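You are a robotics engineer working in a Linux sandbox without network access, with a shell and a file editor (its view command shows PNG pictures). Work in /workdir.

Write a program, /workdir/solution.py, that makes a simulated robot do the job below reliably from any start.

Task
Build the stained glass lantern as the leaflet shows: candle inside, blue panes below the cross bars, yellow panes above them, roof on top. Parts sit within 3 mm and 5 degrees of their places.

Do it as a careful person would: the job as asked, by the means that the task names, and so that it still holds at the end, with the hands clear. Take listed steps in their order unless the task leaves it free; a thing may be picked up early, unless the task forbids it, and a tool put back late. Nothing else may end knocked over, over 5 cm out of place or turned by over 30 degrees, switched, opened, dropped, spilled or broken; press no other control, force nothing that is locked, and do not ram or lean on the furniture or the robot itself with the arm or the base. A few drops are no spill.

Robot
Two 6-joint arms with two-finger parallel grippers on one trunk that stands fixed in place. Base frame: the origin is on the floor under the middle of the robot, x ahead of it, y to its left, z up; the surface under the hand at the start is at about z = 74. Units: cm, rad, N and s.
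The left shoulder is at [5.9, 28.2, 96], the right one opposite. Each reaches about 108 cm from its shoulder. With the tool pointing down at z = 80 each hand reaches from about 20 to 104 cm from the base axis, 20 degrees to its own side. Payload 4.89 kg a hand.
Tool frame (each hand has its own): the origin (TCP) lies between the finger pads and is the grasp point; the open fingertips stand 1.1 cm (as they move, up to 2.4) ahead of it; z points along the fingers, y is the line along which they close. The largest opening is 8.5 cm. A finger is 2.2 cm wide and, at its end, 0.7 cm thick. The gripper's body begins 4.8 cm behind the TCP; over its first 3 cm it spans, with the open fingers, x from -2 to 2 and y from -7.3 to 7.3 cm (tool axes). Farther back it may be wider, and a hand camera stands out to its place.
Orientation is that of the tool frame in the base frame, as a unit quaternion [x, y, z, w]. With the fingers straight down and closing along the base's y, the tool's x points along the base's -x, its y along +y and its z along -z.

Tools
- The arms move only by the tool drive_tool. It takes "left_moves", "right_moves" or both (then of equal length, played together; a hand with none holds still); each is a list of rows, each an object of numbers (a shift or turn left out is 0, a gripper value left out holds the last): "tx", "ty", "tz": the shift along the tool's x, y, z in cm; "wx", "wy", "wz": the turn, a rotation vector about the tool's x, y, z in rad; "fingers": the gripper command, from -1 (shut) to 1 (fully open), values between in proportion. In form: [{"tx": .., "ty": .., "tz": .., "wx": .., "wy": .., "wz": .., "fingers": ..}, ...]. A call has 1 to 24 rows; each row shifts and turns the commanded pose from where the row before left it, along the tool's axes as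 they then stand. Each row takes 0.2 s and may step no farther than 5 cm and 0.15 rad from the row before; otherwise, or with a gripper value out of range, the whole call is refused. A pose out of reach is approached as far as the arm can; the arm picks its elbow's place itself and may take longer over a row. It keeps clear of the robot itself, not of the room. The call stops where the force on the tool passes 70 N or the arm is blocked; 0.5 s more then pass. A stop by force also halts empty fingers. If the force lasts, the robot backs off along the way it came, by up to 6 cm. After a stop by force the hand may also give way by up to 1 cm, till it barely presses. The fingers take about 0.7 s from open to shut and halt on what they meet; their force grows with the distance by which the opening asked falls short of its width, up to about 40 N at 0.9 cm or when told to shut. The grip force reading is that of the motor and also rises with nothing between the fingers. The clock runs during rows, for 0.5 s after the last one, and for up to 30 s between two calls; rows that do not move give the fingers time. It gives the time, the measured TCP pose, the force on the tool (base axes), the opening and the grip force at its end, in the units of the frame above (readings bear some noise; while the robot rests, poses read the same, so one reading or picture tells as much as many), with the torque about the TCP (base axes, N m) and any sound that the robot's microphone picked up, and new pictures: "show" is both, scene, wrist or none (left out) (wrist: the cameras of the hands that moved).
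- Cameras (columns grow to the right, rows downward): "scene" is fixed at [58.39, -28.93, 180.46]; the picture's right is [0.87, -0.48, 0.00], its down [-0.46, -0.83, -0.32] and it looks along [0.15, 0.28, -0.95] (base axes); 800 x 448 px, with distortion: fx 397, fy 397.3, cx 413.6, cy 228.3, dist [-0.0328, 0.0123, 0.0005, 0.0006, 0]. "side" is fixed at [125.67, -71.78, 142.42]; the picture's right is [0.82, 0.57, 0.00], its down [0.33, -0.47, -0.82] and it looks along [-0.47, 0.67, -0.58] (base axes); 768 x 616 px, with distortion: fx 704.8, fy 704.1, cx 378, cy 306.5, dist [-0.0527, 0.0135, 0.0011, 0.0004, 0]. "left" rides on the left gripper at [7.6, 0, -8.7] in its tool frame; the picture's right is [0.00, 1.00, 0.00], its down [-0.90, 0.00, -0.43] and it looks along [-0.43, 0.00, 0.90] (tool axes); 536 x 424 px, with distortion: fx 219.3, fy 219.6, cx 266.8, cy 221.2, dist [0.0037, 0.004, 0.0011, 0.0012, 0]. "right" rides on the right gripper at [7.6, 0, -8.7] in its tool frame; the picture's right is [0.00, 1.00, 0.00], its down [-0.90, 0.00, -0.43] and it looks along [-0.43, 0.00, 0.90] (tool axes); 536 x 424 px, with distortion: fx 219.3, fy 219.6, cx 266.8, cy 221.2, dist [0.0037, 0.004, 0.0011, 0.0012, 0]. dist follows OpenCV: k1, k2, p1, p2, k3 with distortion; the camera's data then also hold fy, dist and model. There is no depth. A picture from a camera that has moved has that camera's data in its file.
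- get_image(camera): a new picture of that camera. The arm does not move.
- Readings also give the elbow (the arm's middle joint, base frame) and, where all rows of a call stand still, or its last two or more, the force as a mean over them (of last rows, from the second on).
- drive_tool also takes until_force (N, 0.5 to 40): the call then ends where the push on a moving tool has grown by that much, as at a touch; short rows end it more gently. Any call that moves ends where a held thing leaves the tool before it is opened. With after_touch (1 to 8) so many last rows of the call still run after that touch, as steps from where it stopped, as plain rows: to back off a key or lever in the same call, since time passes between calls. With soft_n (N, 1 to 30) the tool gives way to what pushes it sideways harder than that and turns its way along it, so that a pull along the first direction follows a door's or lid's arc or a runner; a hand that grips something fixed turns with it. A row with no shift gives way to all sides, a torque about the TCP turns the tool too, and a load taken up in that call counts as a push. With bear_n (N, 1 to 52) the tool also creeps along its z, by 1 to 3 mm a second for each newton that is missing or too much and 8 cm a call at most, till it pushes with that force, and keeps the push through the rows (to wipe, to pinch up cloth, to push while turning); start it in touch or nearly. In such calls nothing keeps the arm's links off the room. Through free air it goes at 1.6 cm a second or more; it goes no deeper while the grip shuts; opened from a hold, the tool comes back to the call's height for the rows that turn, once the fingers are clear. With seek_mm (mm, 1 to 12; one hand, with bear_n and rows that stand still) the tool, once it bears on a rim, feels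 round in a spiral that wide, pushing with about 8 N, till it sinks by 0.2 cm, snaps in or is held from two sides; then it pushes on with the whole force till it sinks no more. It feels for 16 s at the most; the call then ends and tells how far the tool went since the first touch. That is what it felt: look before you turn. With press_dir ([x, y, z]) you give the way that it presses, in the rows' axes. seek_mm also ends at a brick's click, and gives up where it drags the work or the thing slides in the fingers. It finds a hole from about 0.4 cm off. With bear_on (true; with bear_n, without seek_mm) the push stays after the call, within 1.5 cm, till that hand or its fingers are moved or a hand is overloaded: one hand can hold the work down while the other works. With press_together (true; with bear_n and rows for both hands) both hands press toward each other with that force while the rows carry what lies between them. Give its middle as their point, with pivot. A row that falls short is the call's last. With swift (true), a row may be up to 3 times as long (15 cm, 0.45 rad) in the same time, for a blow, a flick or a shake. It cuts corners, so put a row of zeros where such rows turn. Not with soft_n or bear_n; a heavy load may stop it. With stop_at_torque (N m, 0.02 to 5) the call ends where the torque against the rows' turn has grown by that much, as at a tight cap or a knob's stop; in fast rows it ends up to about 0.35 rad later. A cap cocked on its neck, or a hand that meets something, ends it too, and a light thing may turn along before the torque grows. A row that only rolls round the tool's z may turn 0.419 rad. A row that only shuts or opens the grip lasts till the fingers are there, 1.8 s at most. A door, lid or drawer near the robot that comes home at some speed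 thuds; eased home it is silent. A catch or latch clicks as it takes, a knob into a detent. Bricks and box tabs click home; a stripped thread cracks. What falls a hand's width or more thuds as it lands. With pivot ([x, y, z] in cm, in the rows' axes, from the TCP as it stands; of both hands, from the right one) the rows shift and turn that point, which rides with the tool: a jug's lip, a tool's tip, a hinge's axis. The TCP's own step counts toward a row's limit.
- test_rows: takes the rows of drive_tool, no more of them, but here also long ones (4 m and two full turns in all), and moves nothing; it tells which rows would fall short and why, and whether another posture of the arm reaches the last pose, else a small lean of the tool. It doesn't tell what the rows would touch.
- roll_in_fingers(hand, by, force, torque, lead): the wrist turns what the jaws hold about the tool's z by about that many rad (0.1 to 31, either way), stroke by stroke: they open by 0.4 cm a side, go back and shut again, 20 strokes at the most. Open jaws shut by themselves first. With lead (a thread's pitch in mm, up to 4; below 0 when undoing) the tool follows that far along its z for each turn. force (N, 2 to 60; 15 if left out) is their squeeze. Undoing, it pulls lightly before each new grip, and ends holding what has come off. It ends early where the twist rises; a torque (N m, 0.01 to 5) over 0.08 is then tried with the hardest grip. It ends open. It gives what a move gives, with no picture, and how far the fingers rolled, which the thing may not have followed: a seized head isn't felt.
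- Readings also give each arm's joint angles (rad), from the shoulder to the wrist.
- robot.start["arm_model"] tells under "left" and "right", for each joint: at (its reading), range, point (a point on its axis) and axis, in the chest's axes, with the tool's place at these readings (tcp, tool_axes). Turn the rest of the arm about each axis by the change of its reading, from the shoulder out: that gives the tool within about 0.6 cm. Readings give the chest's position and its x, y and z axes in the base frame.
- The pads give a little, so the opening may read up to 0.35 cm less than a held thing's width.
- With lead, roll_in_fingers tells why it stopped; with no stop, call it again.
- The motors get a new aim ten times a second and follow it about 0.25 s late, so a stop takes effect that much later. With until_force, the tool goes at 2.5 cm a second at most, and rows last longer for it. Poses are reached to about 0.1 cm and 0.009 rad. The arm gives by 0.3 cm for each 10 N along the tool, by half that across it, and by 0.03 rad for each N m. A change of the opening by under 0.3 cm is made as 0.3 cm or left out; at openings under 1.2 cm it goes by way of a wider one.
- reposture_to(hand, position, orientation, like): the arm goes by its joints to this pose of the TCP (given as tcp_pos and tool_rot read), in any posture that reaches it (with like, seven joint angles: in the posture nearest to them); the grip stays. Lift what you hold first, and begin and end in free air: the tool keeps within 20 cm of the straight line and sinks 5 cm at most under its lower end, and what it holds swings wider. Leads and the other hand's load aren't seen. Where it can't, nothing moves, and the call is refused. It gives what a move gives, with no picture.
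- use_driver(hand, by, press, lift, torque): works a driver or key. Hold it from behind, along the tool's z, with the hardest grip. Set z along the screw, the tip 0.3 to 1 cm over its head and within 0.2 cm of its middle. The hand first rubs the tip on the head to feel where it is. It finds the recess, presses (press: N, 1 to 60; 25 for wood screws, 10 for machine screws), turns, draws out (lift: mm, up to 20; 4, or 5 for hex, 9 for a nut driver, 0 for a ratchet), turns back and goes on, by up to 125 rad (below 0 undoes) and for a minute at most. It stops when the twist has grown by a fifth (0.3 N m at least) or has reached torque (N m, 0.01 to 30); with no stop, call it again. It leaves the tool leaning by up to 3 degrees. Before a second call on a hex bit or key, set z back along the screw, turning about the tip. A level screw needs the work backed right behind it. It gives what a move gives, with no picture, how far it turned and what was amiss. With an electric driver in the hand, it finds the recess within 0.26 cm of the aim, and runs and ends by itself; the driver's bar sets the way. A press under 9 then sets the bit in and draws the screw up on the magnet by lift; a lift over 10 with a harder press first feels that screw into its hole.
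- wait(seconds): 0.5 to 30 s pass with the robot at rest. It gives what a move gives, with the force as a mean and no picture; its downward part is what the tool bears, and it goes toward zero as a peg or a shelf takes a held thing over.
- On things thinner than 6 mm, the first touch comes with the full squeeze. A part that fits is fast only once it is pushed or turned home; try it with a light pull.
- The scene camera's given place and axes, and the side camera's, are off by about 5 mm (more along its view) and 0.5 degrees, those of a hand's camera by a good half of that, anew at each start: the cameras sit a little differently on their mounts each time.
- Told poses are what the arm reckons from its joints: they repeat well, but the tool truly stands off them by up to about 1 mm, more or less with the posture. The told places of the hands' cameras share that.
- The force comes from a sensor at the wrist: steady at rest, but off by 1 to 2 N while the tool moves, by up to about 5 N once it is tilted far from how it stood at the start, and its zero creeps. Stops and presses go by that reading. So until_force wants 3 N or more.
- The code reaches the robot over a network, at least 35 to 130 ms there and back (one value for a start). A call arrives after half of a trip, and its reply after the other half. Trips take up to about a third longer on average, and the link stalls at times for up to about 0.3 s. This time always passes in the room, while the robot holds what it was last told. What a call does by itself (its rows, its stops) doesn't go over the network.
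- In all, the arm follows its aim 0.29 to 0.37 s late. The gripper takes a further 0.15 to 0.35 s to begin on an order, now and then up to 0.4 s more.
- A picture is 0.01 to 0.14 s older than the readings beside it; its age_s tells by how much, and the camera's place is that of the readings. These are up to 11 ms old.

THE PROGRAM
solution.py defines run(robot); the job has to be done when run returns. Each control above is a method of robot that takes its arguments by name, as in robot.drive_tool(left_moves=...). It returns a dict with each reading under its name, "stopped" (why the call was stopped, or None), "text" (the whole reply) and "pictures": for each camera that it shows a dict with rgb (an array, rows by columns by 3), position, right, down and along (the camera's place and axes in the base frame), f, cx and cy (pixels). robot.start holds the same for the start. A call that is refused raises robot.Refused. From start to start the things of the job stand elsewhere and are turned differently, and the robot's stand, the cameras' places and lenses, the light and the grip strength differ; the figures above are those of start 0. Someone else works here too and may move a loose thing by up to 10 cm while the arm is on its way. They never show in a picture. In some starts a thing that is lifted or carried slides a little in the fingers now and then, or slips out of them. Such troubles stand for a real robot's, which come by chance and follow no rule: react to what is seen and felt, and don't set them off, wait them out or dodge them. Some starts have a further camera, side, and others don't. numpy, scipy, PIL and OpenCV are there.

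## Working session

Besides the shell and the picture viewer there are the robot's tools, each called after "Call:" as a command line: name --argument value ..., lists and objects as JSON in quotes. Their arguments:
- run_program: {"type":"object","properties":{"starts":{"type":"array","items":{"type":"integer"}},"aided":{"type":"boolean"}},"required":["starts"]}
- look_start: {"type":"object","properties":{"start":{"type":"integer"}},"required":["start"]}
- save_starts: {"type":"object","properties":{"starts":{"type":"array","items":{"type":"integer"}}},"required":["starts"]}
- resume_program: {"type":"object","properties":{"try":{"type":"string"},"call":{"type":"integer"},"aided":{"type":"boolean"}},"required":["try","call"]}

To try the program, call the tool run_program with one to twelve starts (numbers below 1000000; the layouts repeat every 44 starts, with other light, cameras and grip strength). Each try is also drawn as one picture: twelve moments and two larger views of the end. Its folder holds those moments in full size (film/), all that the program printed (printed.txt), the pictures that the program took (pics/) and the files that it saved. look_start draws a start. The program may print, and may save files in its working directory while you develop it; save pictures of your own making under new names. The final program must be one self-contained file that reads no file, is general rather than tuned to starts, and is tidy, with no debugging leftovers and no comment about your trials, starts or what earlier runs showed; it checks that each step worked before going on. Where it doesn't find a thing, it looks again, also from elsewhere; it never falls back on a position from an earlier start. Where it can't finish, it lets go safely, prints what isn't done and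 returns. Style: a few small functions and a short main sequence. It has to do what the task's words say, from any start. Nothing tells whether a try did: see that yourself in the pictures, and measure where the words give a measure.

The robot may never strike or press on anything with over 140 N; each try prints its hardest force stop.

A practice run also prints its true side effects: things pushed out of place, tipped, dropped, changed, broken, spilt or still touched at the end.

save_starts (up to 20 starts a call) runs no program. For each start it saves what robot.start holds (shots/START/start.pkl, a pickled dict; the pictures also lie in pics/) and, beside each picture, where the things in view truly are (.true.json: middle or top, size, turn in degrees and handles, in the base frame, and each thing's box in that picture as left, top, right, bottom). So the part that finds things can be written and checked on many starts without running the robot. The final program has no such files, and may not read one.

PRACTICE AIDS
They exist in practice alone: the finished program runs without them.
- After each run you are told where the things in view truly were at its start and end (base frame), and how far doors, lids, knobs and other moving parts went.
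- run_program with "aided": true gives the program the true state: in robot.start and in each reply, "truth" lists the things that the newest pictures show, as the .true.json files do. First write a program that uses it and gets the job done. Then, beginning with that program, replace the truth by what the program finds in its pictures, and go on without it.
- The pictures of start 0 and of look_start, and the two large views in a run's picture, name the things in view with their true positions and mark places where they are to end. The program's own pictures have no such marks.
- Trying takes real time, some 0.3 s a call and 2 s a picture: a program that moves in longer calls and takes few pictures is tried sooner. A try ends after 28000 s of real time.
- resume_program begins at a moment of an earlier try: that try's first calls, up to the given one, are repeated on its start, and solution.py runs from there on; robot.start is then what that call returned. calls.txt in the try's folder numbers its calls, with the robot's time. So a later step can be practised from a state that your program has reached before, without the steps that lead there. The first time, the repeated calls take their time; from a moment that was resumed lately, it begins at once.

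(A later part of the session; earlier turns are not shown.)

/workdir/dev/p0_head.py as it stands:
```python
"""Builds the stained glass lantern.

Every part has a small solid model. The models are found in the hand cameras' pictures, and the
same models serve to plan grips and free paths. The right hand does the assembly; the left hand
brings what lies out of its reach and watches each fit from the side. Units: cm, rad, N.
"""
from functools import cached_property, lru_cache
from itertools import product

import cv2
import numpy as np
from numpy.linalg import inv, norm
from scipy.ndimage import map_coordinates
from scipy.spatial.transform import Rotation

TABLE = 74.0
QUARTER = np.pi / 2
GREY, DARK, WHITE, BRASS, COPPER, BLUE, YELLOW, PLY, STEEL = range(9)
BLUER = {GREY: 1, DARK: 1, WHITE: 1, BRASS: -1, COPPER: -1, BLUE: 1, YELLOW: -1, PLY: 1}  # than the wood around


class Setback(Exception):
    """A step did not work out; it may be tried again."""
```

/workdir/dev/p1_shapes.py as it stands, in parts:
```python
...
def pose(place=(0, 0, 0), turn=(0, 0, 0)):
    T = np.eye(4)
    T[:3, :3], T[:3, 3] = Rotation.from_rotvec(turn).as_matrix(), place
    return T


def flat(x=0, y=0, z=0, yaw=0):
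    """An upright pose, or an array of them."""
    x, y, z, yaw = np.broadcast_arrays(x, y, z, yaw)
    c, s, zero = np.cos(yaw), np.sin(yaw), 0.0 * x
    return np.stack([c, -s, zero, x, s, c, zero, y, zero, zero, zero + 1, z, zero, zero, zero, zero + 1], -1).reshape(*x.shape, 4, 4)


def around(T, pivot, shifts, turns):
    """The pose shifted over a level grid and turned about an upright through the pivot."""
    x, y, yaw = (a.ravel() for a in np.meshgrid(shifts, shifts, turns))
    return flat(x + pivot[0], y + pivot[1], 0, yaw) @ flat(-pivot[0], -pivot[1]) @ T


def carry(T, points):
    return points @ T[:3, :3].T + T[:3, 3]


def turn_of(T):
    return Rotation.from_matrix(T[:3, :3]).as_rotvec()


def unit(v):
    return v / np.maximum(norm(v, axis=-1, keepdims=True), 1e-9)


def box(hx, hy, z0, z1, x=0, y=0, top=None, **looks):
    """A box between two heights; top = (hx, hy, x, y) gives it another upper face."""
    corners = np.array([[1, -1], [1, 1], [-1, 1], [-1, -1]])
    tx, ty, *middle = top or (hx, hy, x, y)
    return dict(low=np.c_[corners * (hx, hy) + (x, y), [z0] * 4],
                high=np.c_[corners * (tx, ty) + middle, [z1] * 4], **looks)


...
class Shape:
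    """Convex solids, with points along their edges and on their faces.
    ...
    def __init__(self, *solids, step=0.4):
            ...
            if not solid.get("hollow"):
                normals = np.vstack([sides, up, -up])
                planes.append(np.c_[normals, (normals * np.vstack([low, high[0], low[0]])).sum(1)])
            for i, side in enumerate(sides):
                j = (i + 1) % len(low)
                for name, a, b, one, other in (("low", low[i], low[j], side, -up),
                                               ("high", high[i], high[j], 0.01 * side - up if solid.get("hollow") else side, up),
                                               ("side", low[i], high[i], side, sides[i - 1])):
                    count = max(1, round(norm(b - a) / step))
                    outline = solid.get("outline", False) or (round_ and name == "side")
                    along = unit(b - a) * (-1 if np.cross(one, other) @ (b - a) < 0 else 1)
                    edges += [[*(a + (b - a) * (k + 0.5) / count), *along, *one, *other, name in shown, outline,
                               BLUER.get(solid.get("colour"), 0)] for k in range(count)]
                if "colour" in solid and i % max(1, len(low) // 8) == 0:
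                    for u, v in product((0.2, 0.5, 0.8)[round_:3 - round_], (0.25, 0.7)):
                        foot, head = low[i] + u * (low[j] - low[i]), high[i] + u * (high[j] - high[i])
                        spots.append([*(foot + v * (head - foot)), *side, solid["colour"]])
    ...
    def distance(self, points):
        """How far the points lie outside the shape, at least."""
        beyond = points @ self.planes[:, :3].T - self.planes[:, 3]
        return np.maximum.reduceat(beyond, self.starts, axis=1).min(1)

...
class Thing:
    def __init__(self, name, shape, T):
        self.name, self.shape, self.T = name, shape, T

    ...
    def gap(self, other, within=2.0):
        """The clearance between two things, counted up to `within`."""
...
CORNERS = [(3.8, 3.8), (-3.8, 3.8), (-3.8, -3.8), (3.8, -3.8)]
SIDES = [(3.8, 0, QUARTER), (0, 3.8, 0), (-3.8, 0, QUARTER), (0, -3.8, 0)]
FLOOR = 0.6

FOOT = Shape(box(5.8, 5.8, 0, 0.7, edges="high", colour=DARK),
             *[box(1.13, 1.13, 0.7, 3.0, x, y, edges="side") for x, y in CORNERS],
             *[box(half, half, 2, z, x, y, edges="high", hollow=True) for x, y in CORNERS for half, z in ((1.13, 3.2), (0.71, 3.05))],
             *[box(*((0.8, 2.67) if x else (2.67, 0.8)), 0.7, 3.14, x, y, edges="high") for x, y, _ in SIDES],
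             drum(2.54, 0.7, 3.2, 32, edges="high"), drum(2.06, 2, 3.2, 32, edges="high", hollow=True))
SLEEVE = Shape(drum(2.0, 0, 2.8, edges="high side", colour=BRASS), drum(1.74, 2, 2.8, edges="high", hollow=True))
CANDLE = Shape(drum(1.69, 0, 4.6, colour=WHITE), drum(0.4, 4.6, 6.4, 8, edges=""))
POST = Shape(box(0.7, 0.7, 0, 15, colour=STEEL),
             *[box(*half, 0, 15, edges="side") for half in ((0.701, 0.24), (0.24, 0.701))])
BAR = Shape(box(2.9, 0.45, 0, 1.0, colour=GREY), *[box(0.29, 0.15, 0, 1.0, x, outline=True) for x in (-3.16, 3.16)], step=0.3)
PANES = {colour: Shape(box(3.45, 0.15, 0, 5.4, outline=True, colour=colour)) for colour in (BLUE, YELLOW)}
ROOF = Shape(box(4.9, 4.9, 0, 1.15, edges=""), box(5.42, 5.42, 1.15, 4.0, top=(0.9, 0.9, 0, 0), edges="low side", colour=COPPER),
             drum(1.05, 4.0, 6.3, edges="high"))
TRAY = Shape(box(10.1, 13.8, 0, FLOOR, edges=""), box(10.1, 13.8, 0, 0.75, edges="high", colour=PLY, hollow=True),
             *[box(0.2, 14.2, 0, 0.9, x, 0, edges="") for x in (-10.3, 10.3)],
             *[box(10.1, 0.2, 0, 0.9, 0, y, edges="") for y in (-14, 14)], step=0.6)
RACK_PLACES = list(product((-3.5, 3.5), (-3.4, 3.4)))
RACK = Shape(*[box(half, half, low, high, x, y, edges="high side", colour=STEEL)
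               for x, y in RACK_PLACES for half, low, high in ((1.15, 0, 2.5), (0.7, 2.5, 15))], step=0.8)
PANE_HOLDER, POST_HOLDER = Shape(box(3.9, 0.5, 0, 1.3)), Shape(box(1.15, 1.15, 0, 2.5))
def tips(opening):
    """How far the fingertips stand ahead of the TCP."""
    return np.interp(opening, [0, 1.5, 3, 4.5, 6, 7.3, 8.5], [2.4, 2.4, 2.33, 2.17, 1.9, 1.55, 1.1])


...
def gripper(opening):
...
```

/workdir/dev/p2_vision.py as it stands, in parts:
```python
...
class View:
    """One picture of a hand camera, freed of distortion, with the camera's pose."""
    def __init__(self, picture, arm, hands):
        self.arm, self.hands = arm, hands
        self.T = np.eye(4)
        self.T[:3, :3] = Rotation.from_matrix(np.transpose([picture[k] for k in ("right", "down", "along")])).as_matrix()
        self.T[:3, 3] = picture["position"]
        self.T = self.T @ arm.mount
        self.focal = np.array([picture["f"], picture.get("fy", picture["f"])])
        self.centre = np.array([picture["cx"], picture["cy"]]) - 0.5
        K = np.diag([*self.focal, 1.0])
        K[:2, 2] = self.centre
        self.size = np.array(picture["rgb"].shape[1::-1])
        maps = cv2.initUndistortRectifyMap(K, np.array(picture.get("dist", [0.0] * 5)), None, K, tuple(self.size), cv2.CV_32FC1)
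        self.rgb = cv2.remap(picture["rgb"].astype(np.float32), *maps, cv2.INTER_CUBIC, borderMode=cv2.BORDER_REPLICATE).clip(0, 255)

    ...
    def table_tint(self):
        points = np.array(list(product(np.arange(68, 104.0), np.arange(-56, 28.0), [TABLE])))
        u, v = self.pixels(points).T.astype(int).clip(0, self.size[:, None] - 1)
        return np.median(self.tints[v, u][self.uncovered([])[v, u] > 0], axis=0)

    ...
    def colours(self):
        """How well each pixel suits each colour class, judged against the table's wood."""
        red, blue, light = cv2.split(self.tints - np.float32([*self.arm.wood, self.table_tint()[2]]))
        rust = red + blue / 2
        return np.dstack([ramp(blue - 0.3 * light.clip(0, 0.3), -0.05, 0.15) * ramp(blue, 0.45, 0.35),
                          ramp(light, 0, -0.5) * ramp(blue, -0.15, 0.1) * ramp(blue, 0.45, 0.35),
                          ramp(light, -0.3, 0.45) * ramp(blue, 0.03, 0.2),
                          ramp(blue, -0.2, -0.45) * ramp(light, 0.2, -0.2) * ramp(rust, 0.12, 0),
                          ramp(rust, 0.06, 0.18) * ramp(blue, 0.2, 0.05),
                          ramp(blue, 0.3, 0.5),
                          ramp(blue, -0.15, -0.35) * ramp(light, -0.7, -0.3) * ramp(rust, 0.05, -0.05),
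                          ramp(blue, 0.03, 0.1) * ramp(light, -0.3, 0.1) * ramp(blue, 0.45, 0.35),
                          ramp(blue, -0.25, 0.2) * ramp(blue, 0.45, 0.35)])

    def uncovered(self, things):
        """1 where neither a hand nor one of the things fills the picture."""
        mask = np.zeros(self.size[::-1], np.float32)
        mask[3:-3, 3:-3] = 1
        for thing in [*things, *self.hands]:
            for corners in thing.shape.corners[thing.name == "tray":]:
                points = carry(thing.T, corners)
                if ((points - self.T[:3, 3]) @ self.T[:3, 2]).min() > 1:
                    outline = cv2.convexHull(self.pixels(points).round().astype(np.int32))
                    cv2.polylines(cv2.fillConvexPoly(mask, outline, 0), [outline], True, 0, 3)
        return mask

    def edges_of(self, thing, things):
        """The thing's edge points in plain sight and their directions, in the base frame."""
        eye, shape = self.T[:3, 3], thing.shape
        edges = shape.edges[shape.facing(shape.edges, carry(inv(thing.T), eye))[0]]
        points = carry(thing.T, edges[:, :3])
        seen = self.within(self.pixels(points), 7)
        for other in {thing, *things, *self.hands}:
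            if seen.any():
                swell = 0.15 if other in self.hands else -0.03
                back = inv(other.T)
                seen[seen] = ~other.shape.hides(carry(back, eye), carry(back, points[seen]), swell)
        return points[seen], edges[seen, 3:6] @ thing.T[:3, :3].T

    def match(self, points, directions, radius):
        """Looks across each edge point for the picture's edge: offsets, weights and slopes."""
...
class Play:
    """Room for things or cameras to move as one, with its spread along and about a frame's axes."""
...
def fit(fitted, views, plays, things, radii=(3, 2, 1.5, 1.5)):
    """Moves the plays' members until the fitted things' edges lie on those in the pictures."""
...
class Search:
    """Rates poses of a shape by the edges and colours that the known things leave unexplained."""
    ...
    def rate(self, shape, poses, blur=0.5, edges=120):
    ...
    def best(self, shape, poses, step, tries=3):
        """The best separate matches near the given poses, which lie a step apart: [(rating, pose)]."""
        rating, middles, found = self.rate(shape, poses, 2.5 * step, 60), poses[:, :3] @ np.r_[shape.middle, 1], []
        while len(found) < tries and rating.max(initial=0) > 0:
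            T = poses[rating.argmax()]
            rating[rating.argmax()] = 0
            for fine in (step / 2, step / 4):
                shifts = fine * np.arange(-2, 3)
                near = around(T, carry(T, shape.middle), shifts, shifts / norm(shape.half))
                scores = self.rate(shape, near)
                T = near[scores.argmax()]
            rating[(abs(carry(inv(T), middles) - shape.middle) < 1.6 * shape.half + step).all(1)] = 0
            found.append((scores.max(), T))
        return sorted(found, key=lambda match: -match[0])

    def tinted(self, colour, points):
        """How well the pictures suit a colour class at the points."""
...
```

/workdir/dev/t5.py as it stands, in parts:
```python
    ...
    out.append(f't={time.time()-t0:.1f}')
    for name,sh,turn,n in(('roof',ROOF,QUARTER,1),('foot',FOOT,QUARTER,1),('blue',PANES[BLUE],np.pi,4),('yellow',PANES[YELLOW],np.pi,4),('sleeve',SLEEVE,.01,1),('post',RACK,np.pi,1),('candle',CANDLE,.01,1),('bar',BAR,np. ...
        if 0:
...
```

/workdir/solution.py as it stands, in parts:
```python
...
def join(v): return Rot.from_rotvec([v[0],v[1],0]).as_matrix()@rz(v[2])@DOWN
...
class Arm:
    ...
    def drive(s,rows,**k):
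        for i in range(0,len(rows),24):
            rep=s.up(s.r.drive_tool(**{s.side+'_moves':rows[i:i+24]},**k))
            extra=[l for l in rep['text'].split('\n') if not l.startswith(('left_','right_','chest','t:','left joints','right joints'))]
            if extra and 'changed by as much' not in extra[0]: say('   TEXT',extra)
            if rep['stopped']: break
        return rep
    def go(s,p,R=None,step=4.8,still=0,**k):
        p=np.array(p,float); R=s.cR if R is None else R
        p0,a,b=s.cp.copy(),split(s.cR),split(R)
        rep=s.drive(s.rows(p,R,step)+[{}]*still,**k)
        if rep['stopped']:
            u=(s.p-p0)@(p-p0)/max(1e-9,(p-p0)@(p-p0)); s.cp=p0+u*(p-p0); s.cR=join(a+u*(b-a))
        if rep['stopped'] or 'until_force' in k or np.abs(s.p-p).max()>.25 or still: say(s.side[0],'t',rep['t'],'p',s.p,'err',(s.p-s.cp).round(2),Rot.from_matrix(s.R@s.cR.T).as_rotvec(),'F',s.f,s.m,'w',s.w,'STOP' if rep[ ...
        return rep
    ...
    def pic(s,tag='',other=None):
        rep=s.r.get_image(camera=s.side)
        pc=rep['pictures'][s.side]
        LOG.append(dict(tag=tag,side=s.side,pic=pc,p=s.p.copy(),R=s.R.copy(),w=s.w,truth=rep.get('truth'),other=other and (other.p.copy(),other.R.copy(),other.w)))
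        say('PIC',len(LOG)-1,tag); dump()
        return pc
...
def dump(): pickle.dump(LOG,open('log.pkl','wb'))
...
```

```bash
cd /workdir/dev; cat > p3_arm.py <<'E'
# ---------------------------------------------------------------- moving

DOWN = np.diag([-1.0, 1, -1, 1])
CAMERA = np.array([7.6, 0, -8.7])
OPEN = 8.5


def pointing(x=0, y=0, z=0, yaw=0, lean=0):
    """A tool pose that points down and leans about its closing line."""
    return flat(x, y, z, yaw) @ DOWN @ pose(turn=(0, lean, 0))


def raised(T, height):
    return flat(z=height) @ T


def split(T):
    """A tool pose as place, swing away from straight down, and twist about the upright."""
    swing = unit(np.cross((0, 0, -1), T[:3, 2])) * np.arccos(np.clip(-T[2, 2], -1, 1))
    upright = pose(turn=-swing) @ T @ DOWN
    return np.r_[T[:3, 3], swing[:2], np.arctan2(upright[1, 0], upright[0, 0])]


def between(start, end, step, turn=0.13):
    """Evenly spaced tool poses after start, up to end."""
    a, b = split(start), split(end)
    count = int(max(norm((b - a)[:3]) / step, norm((b - a)[3:]) / turn)) + 1
    v = a + (b - a) * np.arange(1, count + 1)[:, None] / count
    poses = flat(*v[:, :3].T, v[:, 5]) @ DOWN
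    poses[:, :3, :3] = Rotation.from_rotvec(np.c_[v[:, 3:5], np.zeros(count)]).as_matrix() @ poses[:, :3, :3]
    return list(poses)


class Arm:
    def __init__(self, robot, side, things):
        self.robot, self.side, self.things = robot, side, things
        model = robot.start["arm_model"][side]
        self.base = np.add(robot.start["chest position"], model["point"][0])
        self.offset = 13.3 if side == "right" else -13.3
        self.other = self.held = self.hold = None
        self.mount, self.wood = np.eye(4), None
        self.read(robot.start)
        self.aim = self.T

    def read(self, reply):
        self.T = pose(reply[self.side + "_tcp_pos"], Rotation.from_quat(reply[self.side + "_tool_rot"]).as_rotvec())
        self.opening, self.force = reply[self.side + "_width"], np.array(reply[self.side + "_wrist_force"])
        if self.held:
            self.held.T = self.T @ self.hold

    def hand(self, T=None, opening=None):
        opening = self.opening if opening is None else opening
        return Thing("hand", gripper(round(min(max(opening, 0), OPEN), 1)), self.T if T is None else T)

    def look(self):
        picture = self.robot.get_image(camera=self.side)["pictures"][self.side]
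        view = View(picture, self, [self.hand(), self.other.hand()])
        DBG.view(view, picture)  #D
        return view

    def joints(self, T):
        """The reach left over at this tool pose (below 0: none), and the places of the wrist's joints."""
        wrist = T[:3, 3] - 24.2 * T[:3, 2]
        x, y, _ = wrist - self.base
        heading = np.arctan2(y, x) - np.arcsin(self.offset / max(np.hypot(x, y), 14))
        across = np.array([-np.sin(heading), np.cos(heading), 0])
        link = np.cross(T[:3, 2], across)
        elbow_side = wrist - 10 * unit(link)
        forearm = elbow_side - self.offset * across
        awkward = norm(link) < 0.4 or T[:3, 0] @ unit(link) > 0.95 or abs(split(T)[5]) > 2.6
        return -1 if awkward else 81.3 - norm(forearm - self.base), np.array([wrist, elbow_side, forearm])

    def room(self, T, opening=None, without=(), loaded=False):
        """The clearance of the arm at this tool pose, counted up to 2 cm; below 0 if out of reach."""
        spare, joints = self.joints(T)
        if spare < 0:
            return -9
        hand, other = self.hand(T, opening), self.other.hand()
        movers = [hand] + [Thing("load", self.held.shape, T @ self.hold) for _ in range(bool(loaded and self.held))]
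        least = min(joints[:, 2].min() - TABLE - 8, hand.gap(other, 4.5) - 2.5,
                    norm(joints[:, None] - self.other.joints(self.other.T)[1], axis=2).min() - 14,
                    *[carry(m.T, m.shape.points)[:, 2].min() - TABLE for m in movers])
        for thing in self.things:
            if thing is not self.held and thing not in without and least > -0.5:
                least = min(least, *[m.gap(thing) for m in movers])
                if thing.shape.half[2] > 4:
                    least = min(least, thing.shape.distance(carry(inv(thing.T), joints)).min() - 6.5)
        return least

    def fits(self, T, opening, rise, without=(), least=0.08):
        """Whether the hand can come straight down to this pose from `rise` above it."""
        heights = np.r_[0, np.linspace(rise, 0, int(rise / 2.5) + 1, endpoint=False)]
        return (self.joints(raised(T, rise))[0] > 0
                and all(self.room(raised(T, h), opening, without) > least + 0.02 * h for h in heights))

    def drive(self, poses, **options):
        """Leads the tool through the poses; tells whether it got to the last one without a stop."""
        for first in range(0, len(poses), 24):
            line = [self.aim, *poses[first:first + 24]]
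            steps = [inv(a) @ b for a, b in zip(line, line[1:])]
            rows = [dict(zip(("tx", "ty", "tz", "wx", "wy", "wz"), map(float, (*s[:3, 3], *turn_of(s))))) for s in steps]
            reply = self.robot.drive_tool(**{self.side + "_moves": rows}, **options)
            self.read(reply)
            self.aim = line[-1]
            DBG.drive(self, reply, options)  #D
            if reply["stopped"] or norm(self.T[:3, 3] - self.aim[:3, 3]) > 0.4:
                self.aim = self.T
                return False
        return True

    def move(self, goal, step=4.8):
        self.follow(between(self.aim, goal, step))

    def follow(self, poses):
        arrived = self.drive(poses)
        self.check_hold()
        if not arrived:
            raise Setback(f"the {self.side} hand was stopped on its way")

    def check_hold(self):
        if self.held and self.opening < self.width - min(0.5, 0.6 * self.width):
            part, self.held = self.held, None
            part.lost = True
            self.things.remove(part)
            raise Setback(f"the {part.name} slipped out of the {self.side} hand")

    def lower(self, legs, force=4):
        """Goes down along (pose, step) legs until something is touched; gives the height left to go."""
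        poses = [self.aim]
        for goal, step in legs:
            poses += between(poses[-1], goal, step)
        aimed, offset = poses[-1], self.T[:3, 3] - self.aim[:3, 3]
        if not self.drive(poses[1:], until_force=force):
            self.aim = raised(aimed, self.T[2, 3] - aimed[2, 3])
        self.check_hold()
        return self.T[2, 3] - aimed[2, 3]

    def settle(self, goal, point):
        """Comes down on the pose so that a point of the tool frame stands as exactly as the arm allows."""
        for _ in range(4):
            self.aim = self.T
            self.follow(between(self.aim, raised(goal, 0.4), 1.5) + between(raised(goal, 0.4), goal, 0.25))
            miss = carry(self.T, point) - carry(goal, point)
            DBG.note("   settle miss", miss)  #D
            if norm(miss[:2]) < 0.045:
                break

    def grip(self, opening):
        self.read(self.robot.drive_tool(**{self.side + "_moves": [{"fingers": 2 * opening / OPEN - 1}]}))
        DBG.note("   grip", self.side, opening, "->", self.opening, "F", self.force)  #D

    def travel(self, goal, opening=None):
        """Goes to the pose by the lowest free way, and then has the opening asked for."""
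        if norm(self.T[:3, 3] - self.aim[:3, 3]) > 0.2:
            self.aim = self.T
        if opening is not None and opening < self.opening - 0.3:
            self.grip(opening)
        way, step = self.route(goal), 3.5 if self.held else 4.8
        self.follow([T for a, b in zip(way, way[1:]) for T in [*between(a, b, step), b]][:-1])
        if opening is not None and opening > self.opening + 0.3:
            self.grip(opening)

    def route(self, goal):
        start = self.aim
        ends = [(T[:3, 3], self.room(T, loaded=True) - 0.15) for T in (start, goal)]

        def free(a, b):
            poses = between(a, b, 1.3, 0.12)
            return all(self.room(T, loaded=True) > max(-0.4, min(1.3, *[least + 0.15 * norm(T[:3, 3] - p) for p, least in ends]))
                       for T in poses[2::3] + poses[1::3] + poses[::3])

        @lru_cache(None)
        def corner(end, level, back):
            T = (start, goal)[end]
            via = pose(back * unit((self.base - T[:3, 3]) * (1, 1, 0))) @ raised(T, max(0, level - T[2, 3]))
            return via if free(*((T, via), (via, T))[end]) else None

        if free(start, goal):
            return [start, goal]
        lowest = min(start[2, 3], goal[2, 3])
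        for rise, *backs in sorted(product((2, 5, 8, 12, 16, 21, 26), *[(0, 3, 8, 16, 26)] * 2), key=lambda c: 1.5 * c[0] + c[1] + c[2]):
            a, b = (corner(end, lowest + rise, back) for end, back in enumerate(backs))
            if a is not None and b is not None and free(a, b):
                return [start, a, b, goal]
        raise Setback(f"the {self.side} hand finds no free way")


E
cat > p4_task.py <<'E'
# ---------------------------------------------------------------- what each part needs

Grip = namedtuple("Grip", "T width opening give cost")
Kind = namedtuple("Kind", "shape colour turn grips lying")
Seat = namedtuple("Seat", "name T entry")


def grips(width, slack, height, yaws, leans, shift=0, give=0.5, cost=0):
    """Grips with the pads' middle at a height on the part; `give` is how far they may stay off the floor."""
    return [Grip(pointing(shift, 0, height, yaw, lean) @ pose((0, 0, 0.9 - tips(width))), width,
                 min(OPEN, width + 2 * slack), give, cost + 2 * abs(lean))
            for yaw, lean in product(yaws, np.radians(leans))]


def lying(shape, turn):
    """The pose in which the shape rests on z = 0 after this turn, with its middle over the origin."""
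    points = carry(pose(turn=turn), shape.points)
    return pose((*-points.mean(0)[:2], -points[:, 2].min()), turn)


ALL_ROUND, FOUR_WAYS = np.arange(24) * np.pi / 12, np.arange(4) * QUARTER
ACROSS, ENDWISE = FOUR_WAYS[::2], FOUR_WAYS[1::2]
LEANS, ON_SIDE = (0, -12, 12, -24, 24), (-45, 45)
PANE_GRIPS = (grips(0.3, 0.75, 4.3, ACROSS, LEANS[:3]) + grips(0.3, 0.75, 4.9, ACROSS, LEANS, cost=0.1)
              + grips(0.3, 0.75, 5.0, ACROSS, (-7, 7), cost=0.1) + grips(6.9, 0.5, 3.2, ENDWISE, ON_SIDE, give=2))
BAR_GRIPS = [grip for slack, shift in product((0.6, 0.3), (0, -0.7, 0.7, -1.8, 1.8))
             for grip in grips(0.9, slack, 1.0, ACROSS, LEANS[:3], shift, cost=abs(shift) + 1.2 - 2 * slack)]
KINDS = {
    "foot": Kind(FOOT, DARK, QUARTER, [
        grip._replace(T=flat(yaw=side) @ flat(y=3.17) @ grip.T) for side in FOUR_WAYS for yaw in ACROSS for lean in (0, -18, 18, -32, 32)
        for grip in grips(2.85, 0.68, 3.62 + abs(lean) / 70, [yaw], [lean], shift=np.cos(yaw) * np.sign(lean) * -0.5)], []),
    "sleeve": Kind(SLEEVE, BRASS, 0, grips(4.0, 0.9, 2.15, ALL_ROUND, LEANS + ON_SIDE), [lying(SLEEVE, (QUARTER, 0, 0))]),
    "candle": Kind(CANDLE, WHITE, 0, grips(3.4, 0.7, 4.05, ALL_ROUND, LEANS + ON_SIDE), [lying(CANDLE, (QUARTER, 0, 0))]),
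    "post": Kind(POST, STEEL, QUARTER, grips(1.4, 0.9, 11.8, FOUR_WAYS, (0,)) + grips(1.4, 0.7, 10.5, FOUR_WAYS, ON_SIDE, give=1.5),
                 [lying(POST, (QUARTER, 0, 0))]),
    "blue pane": Kind(PANES[BLUE], BLUE, np.pi, PANE_GRIPS, [lying(PANES[BLUE], (QUARTER, 0, 0))]),
    "yellow pane": Kind(PANES[YELLOW], YELLOW, np.pi, PANE_GRIPS, [lying(PANES[YELLOW], (QUARTER, 0, 0))]),
    "cross bar": Kind(BAR, GREY, np.pi, BAR_GRIPS + grips(6.9, 0.5, 1.0, ENDWISE, (0,), cost=2.5), []),
    "roof": Kind(ROOF, COPPER, QUARTER, grips(2.1, 1.0, 5.3, ALL_ROUND, LEANS[:3]), []),
}
LEAFLET = ([Seat("sleeve", flat(z=2.6), 3.2)], [Seat("candle", flat(z=3.0), 5.4)],
           [Seat("post", flat(x, y, 0.7), 3.2) for x, y in CORNERS],
           *[[Seat(name, flat(x, y, z, yaw), 15.7) for x, y, yaw in SIDES]
             for name, z in (("blue pane", 3.14), ("cross bar", 8.54), ("yellow pane", 9.54))],
           [Seat("roof", flat(z=14.55), 15.7)])
LEVEL = np.array([1, 1, 0, 0, 0, 0.1])
MOUNT = np.array([0.25, 0.25, 0.35, 0.005, 0.005, 0.005])
SEEN = 0.18


class Bench:
    """The table as the cameras have shown it, and the two arms that work on it."""

    def __init__(self, robot):
        self.things, self.trays, self.lantern = [], [], []
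        self.left, self.right = Arm(robot, "left", self.things), Arm(robot, "right", self.things)
        self.left.other, self.right.other = self.right, self.left

    @property
    def foot(self):
        return self.lantern[0]

    def add(self, name, T, shape=None):
        self.things.append(Thing(name, shape or KINDS[name].shape, T))
        return self.things[-1]

    def loose(self, name):
        return [thing for thing in self.things if thing.name == name and thing not in self.lantern]

    def floor(self, x, y):
        points = np.stack(np.broadcast_arrays(x, y, TABLE), -1)
        return TABLE + FLOOR * np.any([(abs(carry(inv(t.T), points)[..., :2]) < (10.3, 14)).all(-1) for t in self.trays], axis=0)

    def area(self, step, front=14, back=25, sides=23):
        """A grid of points on the table and the trays, out to these distances from the trays' middles."""
        right, left = (tray.T[:2, 3] for tray in self.trays)
        x, y = (a.ravel() for a in np.meshgrid(np.arange(min(left[0], right[0]) - front, left[0] + back, step),
                                               np.arange(right[1] - sides, left[1] + sides, step)))
        return np.c_[x, y, self.floor(x, y)]

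    def park(self, arm):
        side = 1 if arm is self.left else -1
        tray = self.trays[side > 0].T[:3, 3]
        goal = pointing(tray[0] - 16, tray[1] + 6 * side, TABLE + 25)
        if norm(arm.T[:3, 3] - goal[:3, 3]) > 1:
            arm.travel(goal)


# ---------------------------------------------------------------- finding the parts

def overview(bench):
    """Pictures of the whole table, from above everything on it."""
    left, right, views = bench.left, bench.right, []
    for arm, x, y, yaw, lean, wanted in (
            (right, 75, -42, 0, 0, 1), (right, 86, -44, 0.5, -0.26, 1),
            (left, 75, 16, 0, 0, 1), (left, 86, 14, 0, -0.26, 1), (left, 80, 0, 0, -0.26, 1), (left, 62, 26, 0, 0, 0),
            (right, 88, -26, 0, -0.26, 1), (right, 75, -26, 0, 0, 1), (right, 75, -8, 0, 0, 1), (right, 86, -8, 0, -0.26, 1),
            (right, 66, -36, 0, 0, 0)):
        arm.travel(pointing(x, y, TABLE + 28.5, yaw, lean), OPEN)
        views += [arm.look() for _ in range(wanted)]
    for arm in (left, right):
        arm.wood = np.median([view.table_tint()[:2] for view in views if view.arm is arm], axis=0)
    return views


def close_look(arm, point, distance, yaw):
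    """A picture of a point from about this distance, with the hand turned so and leaning as its reach needs."""
    outward = unit((point - arm.base) * (1, 1, 0))
    for farther, lean, turn in sorted(product((0, 4, 8, 12), (0, 0.2, 0.4, 0.6), (1, 0.6, 0.2)), key=lambda c: c[0] / 15 + c[1] - c[2]):
        T = pose(turn=lean * np.cross(outward, (0, 0, 1))) @ pointing(yaw=yaw * turn)
        T[:3, 3] = point - T[:3, :3] @ (CAMERA + (distance + farther) * unit(np.array([-0.2, 0, 1])))
        if arm.room(T, OPEN) > 1.5:
            arm.travel(T, OPEN)
            return arm.look()
    raise Setback(f"the {arm.side} camera cannot get a close view")


def sweep(bench, name, views, count=1, rests=(np.eye(4),)):
    """Looks all over the table for parts of a kind that are not known yet, and adds them."""
    kind, search, points, found = KINDS[name], Search(views, bench.things), bench.area(0.6), []
    for rest in rests:
        upright, middle = rest[2, 2] > 0.9, carry(rest, kind.shape.middle)
        tint = np.mean([search.tinted(kind.colour, points + (0, 0, h * middle[2])) for h in (0.6, 1.1, 1.6)], axis=0)
        places = points[np.argsort(-tint)[:min(2500, (tint > 0.1).sum())]]
        yaws = np.arange(0, (kind.turn or 0.01) if upright else 2 * np.pi, 0.72 / norm(kind.shape.half[:2] if upright else kind.shape.half))
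        found += search.best(kind.shape, (flat(*places.T[..., None], yaws) @ rest).reshape(-1, 4, 4), 0.6, 2 * count + 2)
    added = []
    for rating, T in sorted(found, key=lambda match: -match[0]):
        core = carry(T, (kind.shape.points + kind.shape.middle) / 2)
        if len(added) < count and rating > SEEN and all(t.shape.distance(carry(inv(t.T), core)).min() > -0.1 for t in bench.things):
            added.append(bench.add(name, T))
            fit(added[-1:], views, [Play(added[-1:], 0.5 * LEVEL, flat(*added[-1].middle))], bench.things, (2, 1.5))
    DBG.note("sweep", name, np.array([r for r, _ in sorted(found, key=lambda m: -m[0])][:count + 2]), [t.middle for t in added])  #D
    return added


def find_trays(bench, views):
    x, y, yaw = np.meshgrid(np.arange(66, 96, 1.2), np.arange(-62, 30, 1.2), np.arange(-0.42, 0.43, 0.07))
    found = Search(views, []).best(TRAY, flat(x, y, TABLE, yaw).reshape(-1, 4, 4), 1.2, 4)[:2]
    DBG.note("trays", [(round(r, 2), T[:2, 3]) for r, T in found])  #D
    if len(found) < 2 or found[1][0] < SEEN / 2:
        raise Setback("the two trays are not to be seen")
    bench.trays = [bench.add("tray", T, TRAY) for _, T in sorted(found, key=lambda match: match[1][1, 3])]
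    right, left = (tray.T[:2, 3] for tray in bench.trays)
    for x, y, height in ((left[0] + 35, left[1] + 55, 30), (right[0] + 14, right[1] - 56, 16), (left[0] + 58, left[1] - 10, 35)):
        bench.add("surroundings", flat(x, y, TABLE), Shape(box(30, 30, 0, height, edges=""), step=3))


def find_racked(bench, views):
    """The panes and posts in their holders on the trays."""
    search = Search(views, bench.things)
    for x, y in PANE_SLOTS:
        slot = bench.trays[1].T @ flat(x, y, FLOOR, QUARTER)
        poses = around(slot, slot[:, 3], np.arange(-1.2, 1.3, 0.6), [0])
        rating, T, name = max((*match, name) for name in ("blue pane", "yellow pane") for match in search.best(KINDS[name].shape, poses, 0.6, 1) or [(0, slot)])
        bench.add("holder", slot, PANE_HOLDER)
        DBG.note("slot", name, round(rating, 2), (inv(slot) @ T)[:2, 3])  #D
        if rating > SEEN:
            bench.add(name, slot)
    poses = around(raised(bench.trays[0].T, FLOOR), (0, 0), np.arange(-12, 12, 0.6), [0])
    for rating, T in Search(views, bench.things).best(RACK, poses, 0.6)[:1]:
        DBG.note("rack", round(rating, 2), (inv(bench.trays[0].T) @ T)[:2, 3])  #D
        for x, y in RACK_PLACES:
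            bench.add("holder", T @ flat(x, y), POST_HOLDER)
            bench.add("post", T @ flat(x, y))


def calibrate(bench, arm, views, marks):
    """Finds how the camera really sits on its hand, from views of the same things at different turns."""
    views = [view for view in views if view.arm is arm]
    fit(marks, views, [Play(views, MOUNT)] + [Play([mark], 0.5 * LEVEL) for mark in marks], bench.things, (6, 5, 4, 3, 2, 1.5, 1.5))
    arm.mount = inv(views[0].told) @ views[0].T
    DBG.note("mount", arm.side, arm.mount[:3, 3], turn_of(arm.mount))  #D


def locate(bench, thing, views, reach=0.9, members=None):
    """Checks that the thing is about where it was last seen and measures it anew; tells whether it is there."""
    members = members or [thing]
    nearer = [t for t in bench.things if t not in members and t.name != "surroundings"
              and norm(t.middle - views[0].T[:3, 3]) < norm(thing.middle - views[0].T[:3, 3]) + 0.5]
    turns = np.arange(-3, 3.1) * 0.25 / norm(thing.shape.half[:2]) if KINDS[thing.name].turn else [0]
    poses = around(thing.T, thing.middle, np.arange(-reach, reach + 0.01, 0.15), turns)
    rating = Search(views, nearer).rate(thing.shape, poses, 1.2)
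    best = np.argmax(rating * (1 - 0.1 * norm((poses - thing.T).reshape(-1, 16), axis=1)))
    before = thing.T
    if rating[best] > SEEN / 2:
        change = poses[best] @ inv(thing.T)
        for member in members:
            member.T = change @ member.T
        fit(members, views, [Play(members, 0.2 * LEVEL, flat(*thing.middle))], bench.things, (2, 1.5, 1.5))
    sure = Search(views, nearer).rate(thing.shape, thing.T[None])[0]
    DBG.note("  locate", thing.name, "r %.2f %.2f" % (rating[best], sure), "at", thing.middle, "moved", (inv(before) @ thing.T)[:3, 3], "%.3f" % turn_of(thing.T @ inv(before))[2])  #D
    DBG.shot("locate " + thing.name, views, members, bench)  #D
    return sure > SEEN / 2


def find_foot(bench, views):
    """Close views of the foot from three sides; it is searched for anew until it stays put."""
    arm = bench.right
    for _ in range(4):
        if not bench.lantern:
            bench.lantern = sweep(bench, "foot", views)
        if not bench.lantern:
            views = overview(bench)
            continue
        views = [close_look(arm, bench.foot.middle, 18, yaw) for yaw in (-1.2, 0, 1.2)]
        seen = []
        for view in views:
            seen.append(locate(bench, bench.foot, [view], 0.6) and bench.foot.T)
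        if all(T is not False and norm(T[:2, 3] - bench.foot.T[:2, 3]) < 1.5 for T in seen):
            return views
        bench.things.remove(bench.lantern.pop())
        views = views[-1:]
    raise Setback("the foot is not to be found")


def survey(bench):
    views = overview(bench)
    find_trays(bench, views)
    sweep(bench, "roof", views)
    find_racked(bench, views)
    bench.lantern = sweep(bench, "foot", views)
    views += [close_look(bench.left, carry(bench.trays[1].T, np.array([x, -4, 1])), 24, yaw) for x, yaw in ((2, -1.2), (-4, 0), (0, 1.0))]
    bench.park(bench.left)
    calibrate(bench, bench.left, views, bench.loose("blue pane") + bench.loose("yellow pane"))
    close = find_foot(bench, views)
    calibrate(bench, bench.right, close, [bench.foot])
    for view in views:
        view.T = view.told @ view.arm.mount
    views += close
    for tray in bench.trays:
        fit([tray], views, [Play([tray], 0.3 * LEVEL)], bench.things)
    for name, count in (("sleeve", 1), ("candle", 1), ("cross bar", 4)):
        sweep(bench, name, views, count)
    DBG.shot("survey", views, [t for t in bench.things if t.name != "surroundings"], bench)  #D


E
cat > dbg.py <<'E'
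import pickle, time, traceback
class Debug:
    def __init__(s):
        s.out=open('out.txt','w',buffering=1); s.log=open('log.pkl','wb'); s.n=0; s.t=0; s.c0=time.process_time(); s.truth=None
        np.set_printoptions(precision=2,suppress=True,linewidth=250)
    def wrap(s,robot):
        class P:
            def __getattr__(_,k):
                f=getattr(robot,k)
                if not callable(f) or k=='Refused': return f
                def g(**a):
                    r=f(**a); s.n+=1; s.t=r.get('t',s.t); s.truth=r.get('truth') or s.truth; return r
                return g
        return P()
    def note(s,*a):
        f=lambda x: np.array2string(x,precision=3 if np.abs(x).max(initial=0)<1 else 2) if isinstance(x,np.ndarray) else ('['+' '.join(map(f,x))+']' if isinstance(x,(list,tuple)) else str(x))
        print('%d %.0fs c%.0f'%(s.n,s.t,time.process_time()-s.c0),*map(f,a),file=s.out)
    def put(s,x): pickle.dump(x,s.log); s.log.flush()
    def view(s,v,pic):
        v.n=s.n
        s.put(('view',s.n,v.arm.side,{k:x for k,x in pic.items() if k!='rgb'},[(h.T,o) for h,o in zip(v.hands,(v.arm.opening,v.arm.other.opening))],pic and s.truth))
    def drive(s,arm,rep,opt):
        miss=arm.T[:3,3]-arm.aim[:3,3]
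        extra=[l for l in rep['text'].split('\n') if not l.startswith(('left_','right_','chest','t:','left joints','right joints')) and 'changed by as much' not in l]
        if opt or rep['stopped'] or extra or norm(miss)>.2: s.note('   drive',arm.side[0],arm.T[:3,3],'miss',miss,'F',arm.force,'w',arm.opening,'STOP' if rep['stopped'] else '',*[e[:260] for e in extra])
    def shot(s,tag,views,shown,bench):
        th=bench.things+[t for t in shown if t not in bench.things]
        s.put(('shot',s.n,tag,[(v.n,v.T,v.arm.wood) for v in views],[(t.name,s.shape(t.shape),t.T,t in shown,t in bench.lantern) for t in th]))
    def shape(s,sh):
        for k,v in globals().items():
            if v is sh: return k
        return 'PANES[BLUE]' if sh is PANES[BLUE] else 'PANES[YELLOW]' if sh is PANES[YELLOW] else 'Shape(box(30,30,0,%g,edges=""),step=3)'%(2*sh.half[2])
DBG=Debug()
E
cat > build.py <<'E'
import glob,sys,re
src=''.join(open(f).read() for f in sorted(glob.glob('/workdir/dev/p[0-9]_*.py')))
mode=sys.argv[1] if len(sys.argv)>1 else 'dbg'
if mode=='final':
    src=''.join(l for l in src.splitlines(True) if not l.rstrip().endswith('#D')).rstrip()+'\n'
else:
    src+='\n'+open('/workdir/dev/dbg.py').read()
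    if mode!='dbg': src+='\n'+open('/workdir/dev/'+mode).read()
    src+='''
_run=run
def run(robot):
    try: _run(DBG.wrap(robot))
    except Exception: DBG.note(traceback.format_exc()); print(traceback.format_exc()[-600:])
    DBG.note('END')
'''
open('/workdir/solution.py','w').write(src); compile(src,'s','exec'); print(len(src.splitlines()),'lines')
E
python - <<'E'
s=open('/workdir/dev/p0_head.py').read()
s=s.replace("from functools","from collections import namedtuple\nfrom functools")
open('/workdir/dev/p0_head.py','w').write(s)
s=open('/workdir/dev/p1_shapes.py').read()
s=s.replace("FLOOR = 0.6\n","FLOOR = 0.6\nPANE_SLOTS = list(product((-7.8, -2.6, 2.6, 7.8), (0.3, 9.5)))\n")
s=s.replace("count = max(1, round(norm(b - a) / step))","count = max(1 + (len(low) == 4), round(norm(b - a) / step))")
s=s.replace("self.name, self.shape, self.T = name, shape, T","self.name, self.shape, self.T, self.lost = name, shape, T, False")
open('/workdir/dev/p1_shapes.py','w').write(s)
s=open('/workdir/dev/p2_vision.py').read()
a=s.index("        self.T = np.eye(4)"); b=s.index("        self.focal")
s=s[:a]+'''        axes = Rotation.from_matrix(np.transpose([picture[k] for k in ("right", "down", "along")]))
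        self.told = pose(picture["position"], axes.as_rotvec())
        self.T = self.told @ arm.mount
'''+s[b:]
s=s.replace('''        red, blue, light = cv2.split(self.tints - np.float32([*self.arm.wood, self.table_tint()[2]]))
''','''        red, blue, light = cv2.split(self.tints - np.float32([*self.arm.wood, 0]))
        off_wood = np.hypot(red, blue)[:self.size[1] * 2 // 3]
        light = light - np.median(light[:len(off_wood)][off_wood < max(0.06, np.percentile(off_wood, 5))])
''')
s=s.replace("""            for corners in thing.shape.corners[thing.name == "tray":]:""","""            for corners in thing.shape.corners[thing.name in ("tray", "surroundings"):]:""")
a=s.index("            for fine in (step / 2"); b=s.index("            rating[(abs(carry")
s=s[:a]+'''            for fine, blur in ((step, 2.5 * step), (step / 2, 1.2), (step / 4, 0.8)):
                shifts = fine * np.arange(-2, 3)
                near = around(T, carry(T, shape.middle), shifts, shifts / norm(shape.half) / 1.5)
                scores = self.rate(shape, near, blur)
                T = near[scores.argmax()]
'''+s[b:]
s=s.replace("1.6 * shape.half + step).all(1)]","1.4 * shape.half + step).all(1)]")
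s=s.replace("        for other in {thing, *things, *self.hands}:\n            if seen.any():","        for other in {thing, *things, *self.hands}:\n            if seen.any() and other.name != \"surroundings\":")
open('/workdir/dev/p2_vision.py','w').write(s)
E
cat > e6.py <<'E'
def run(robot):
    bench=Bench(robot); survey(bench)
E
python build.py e6.py
```

```text
892 lines
```

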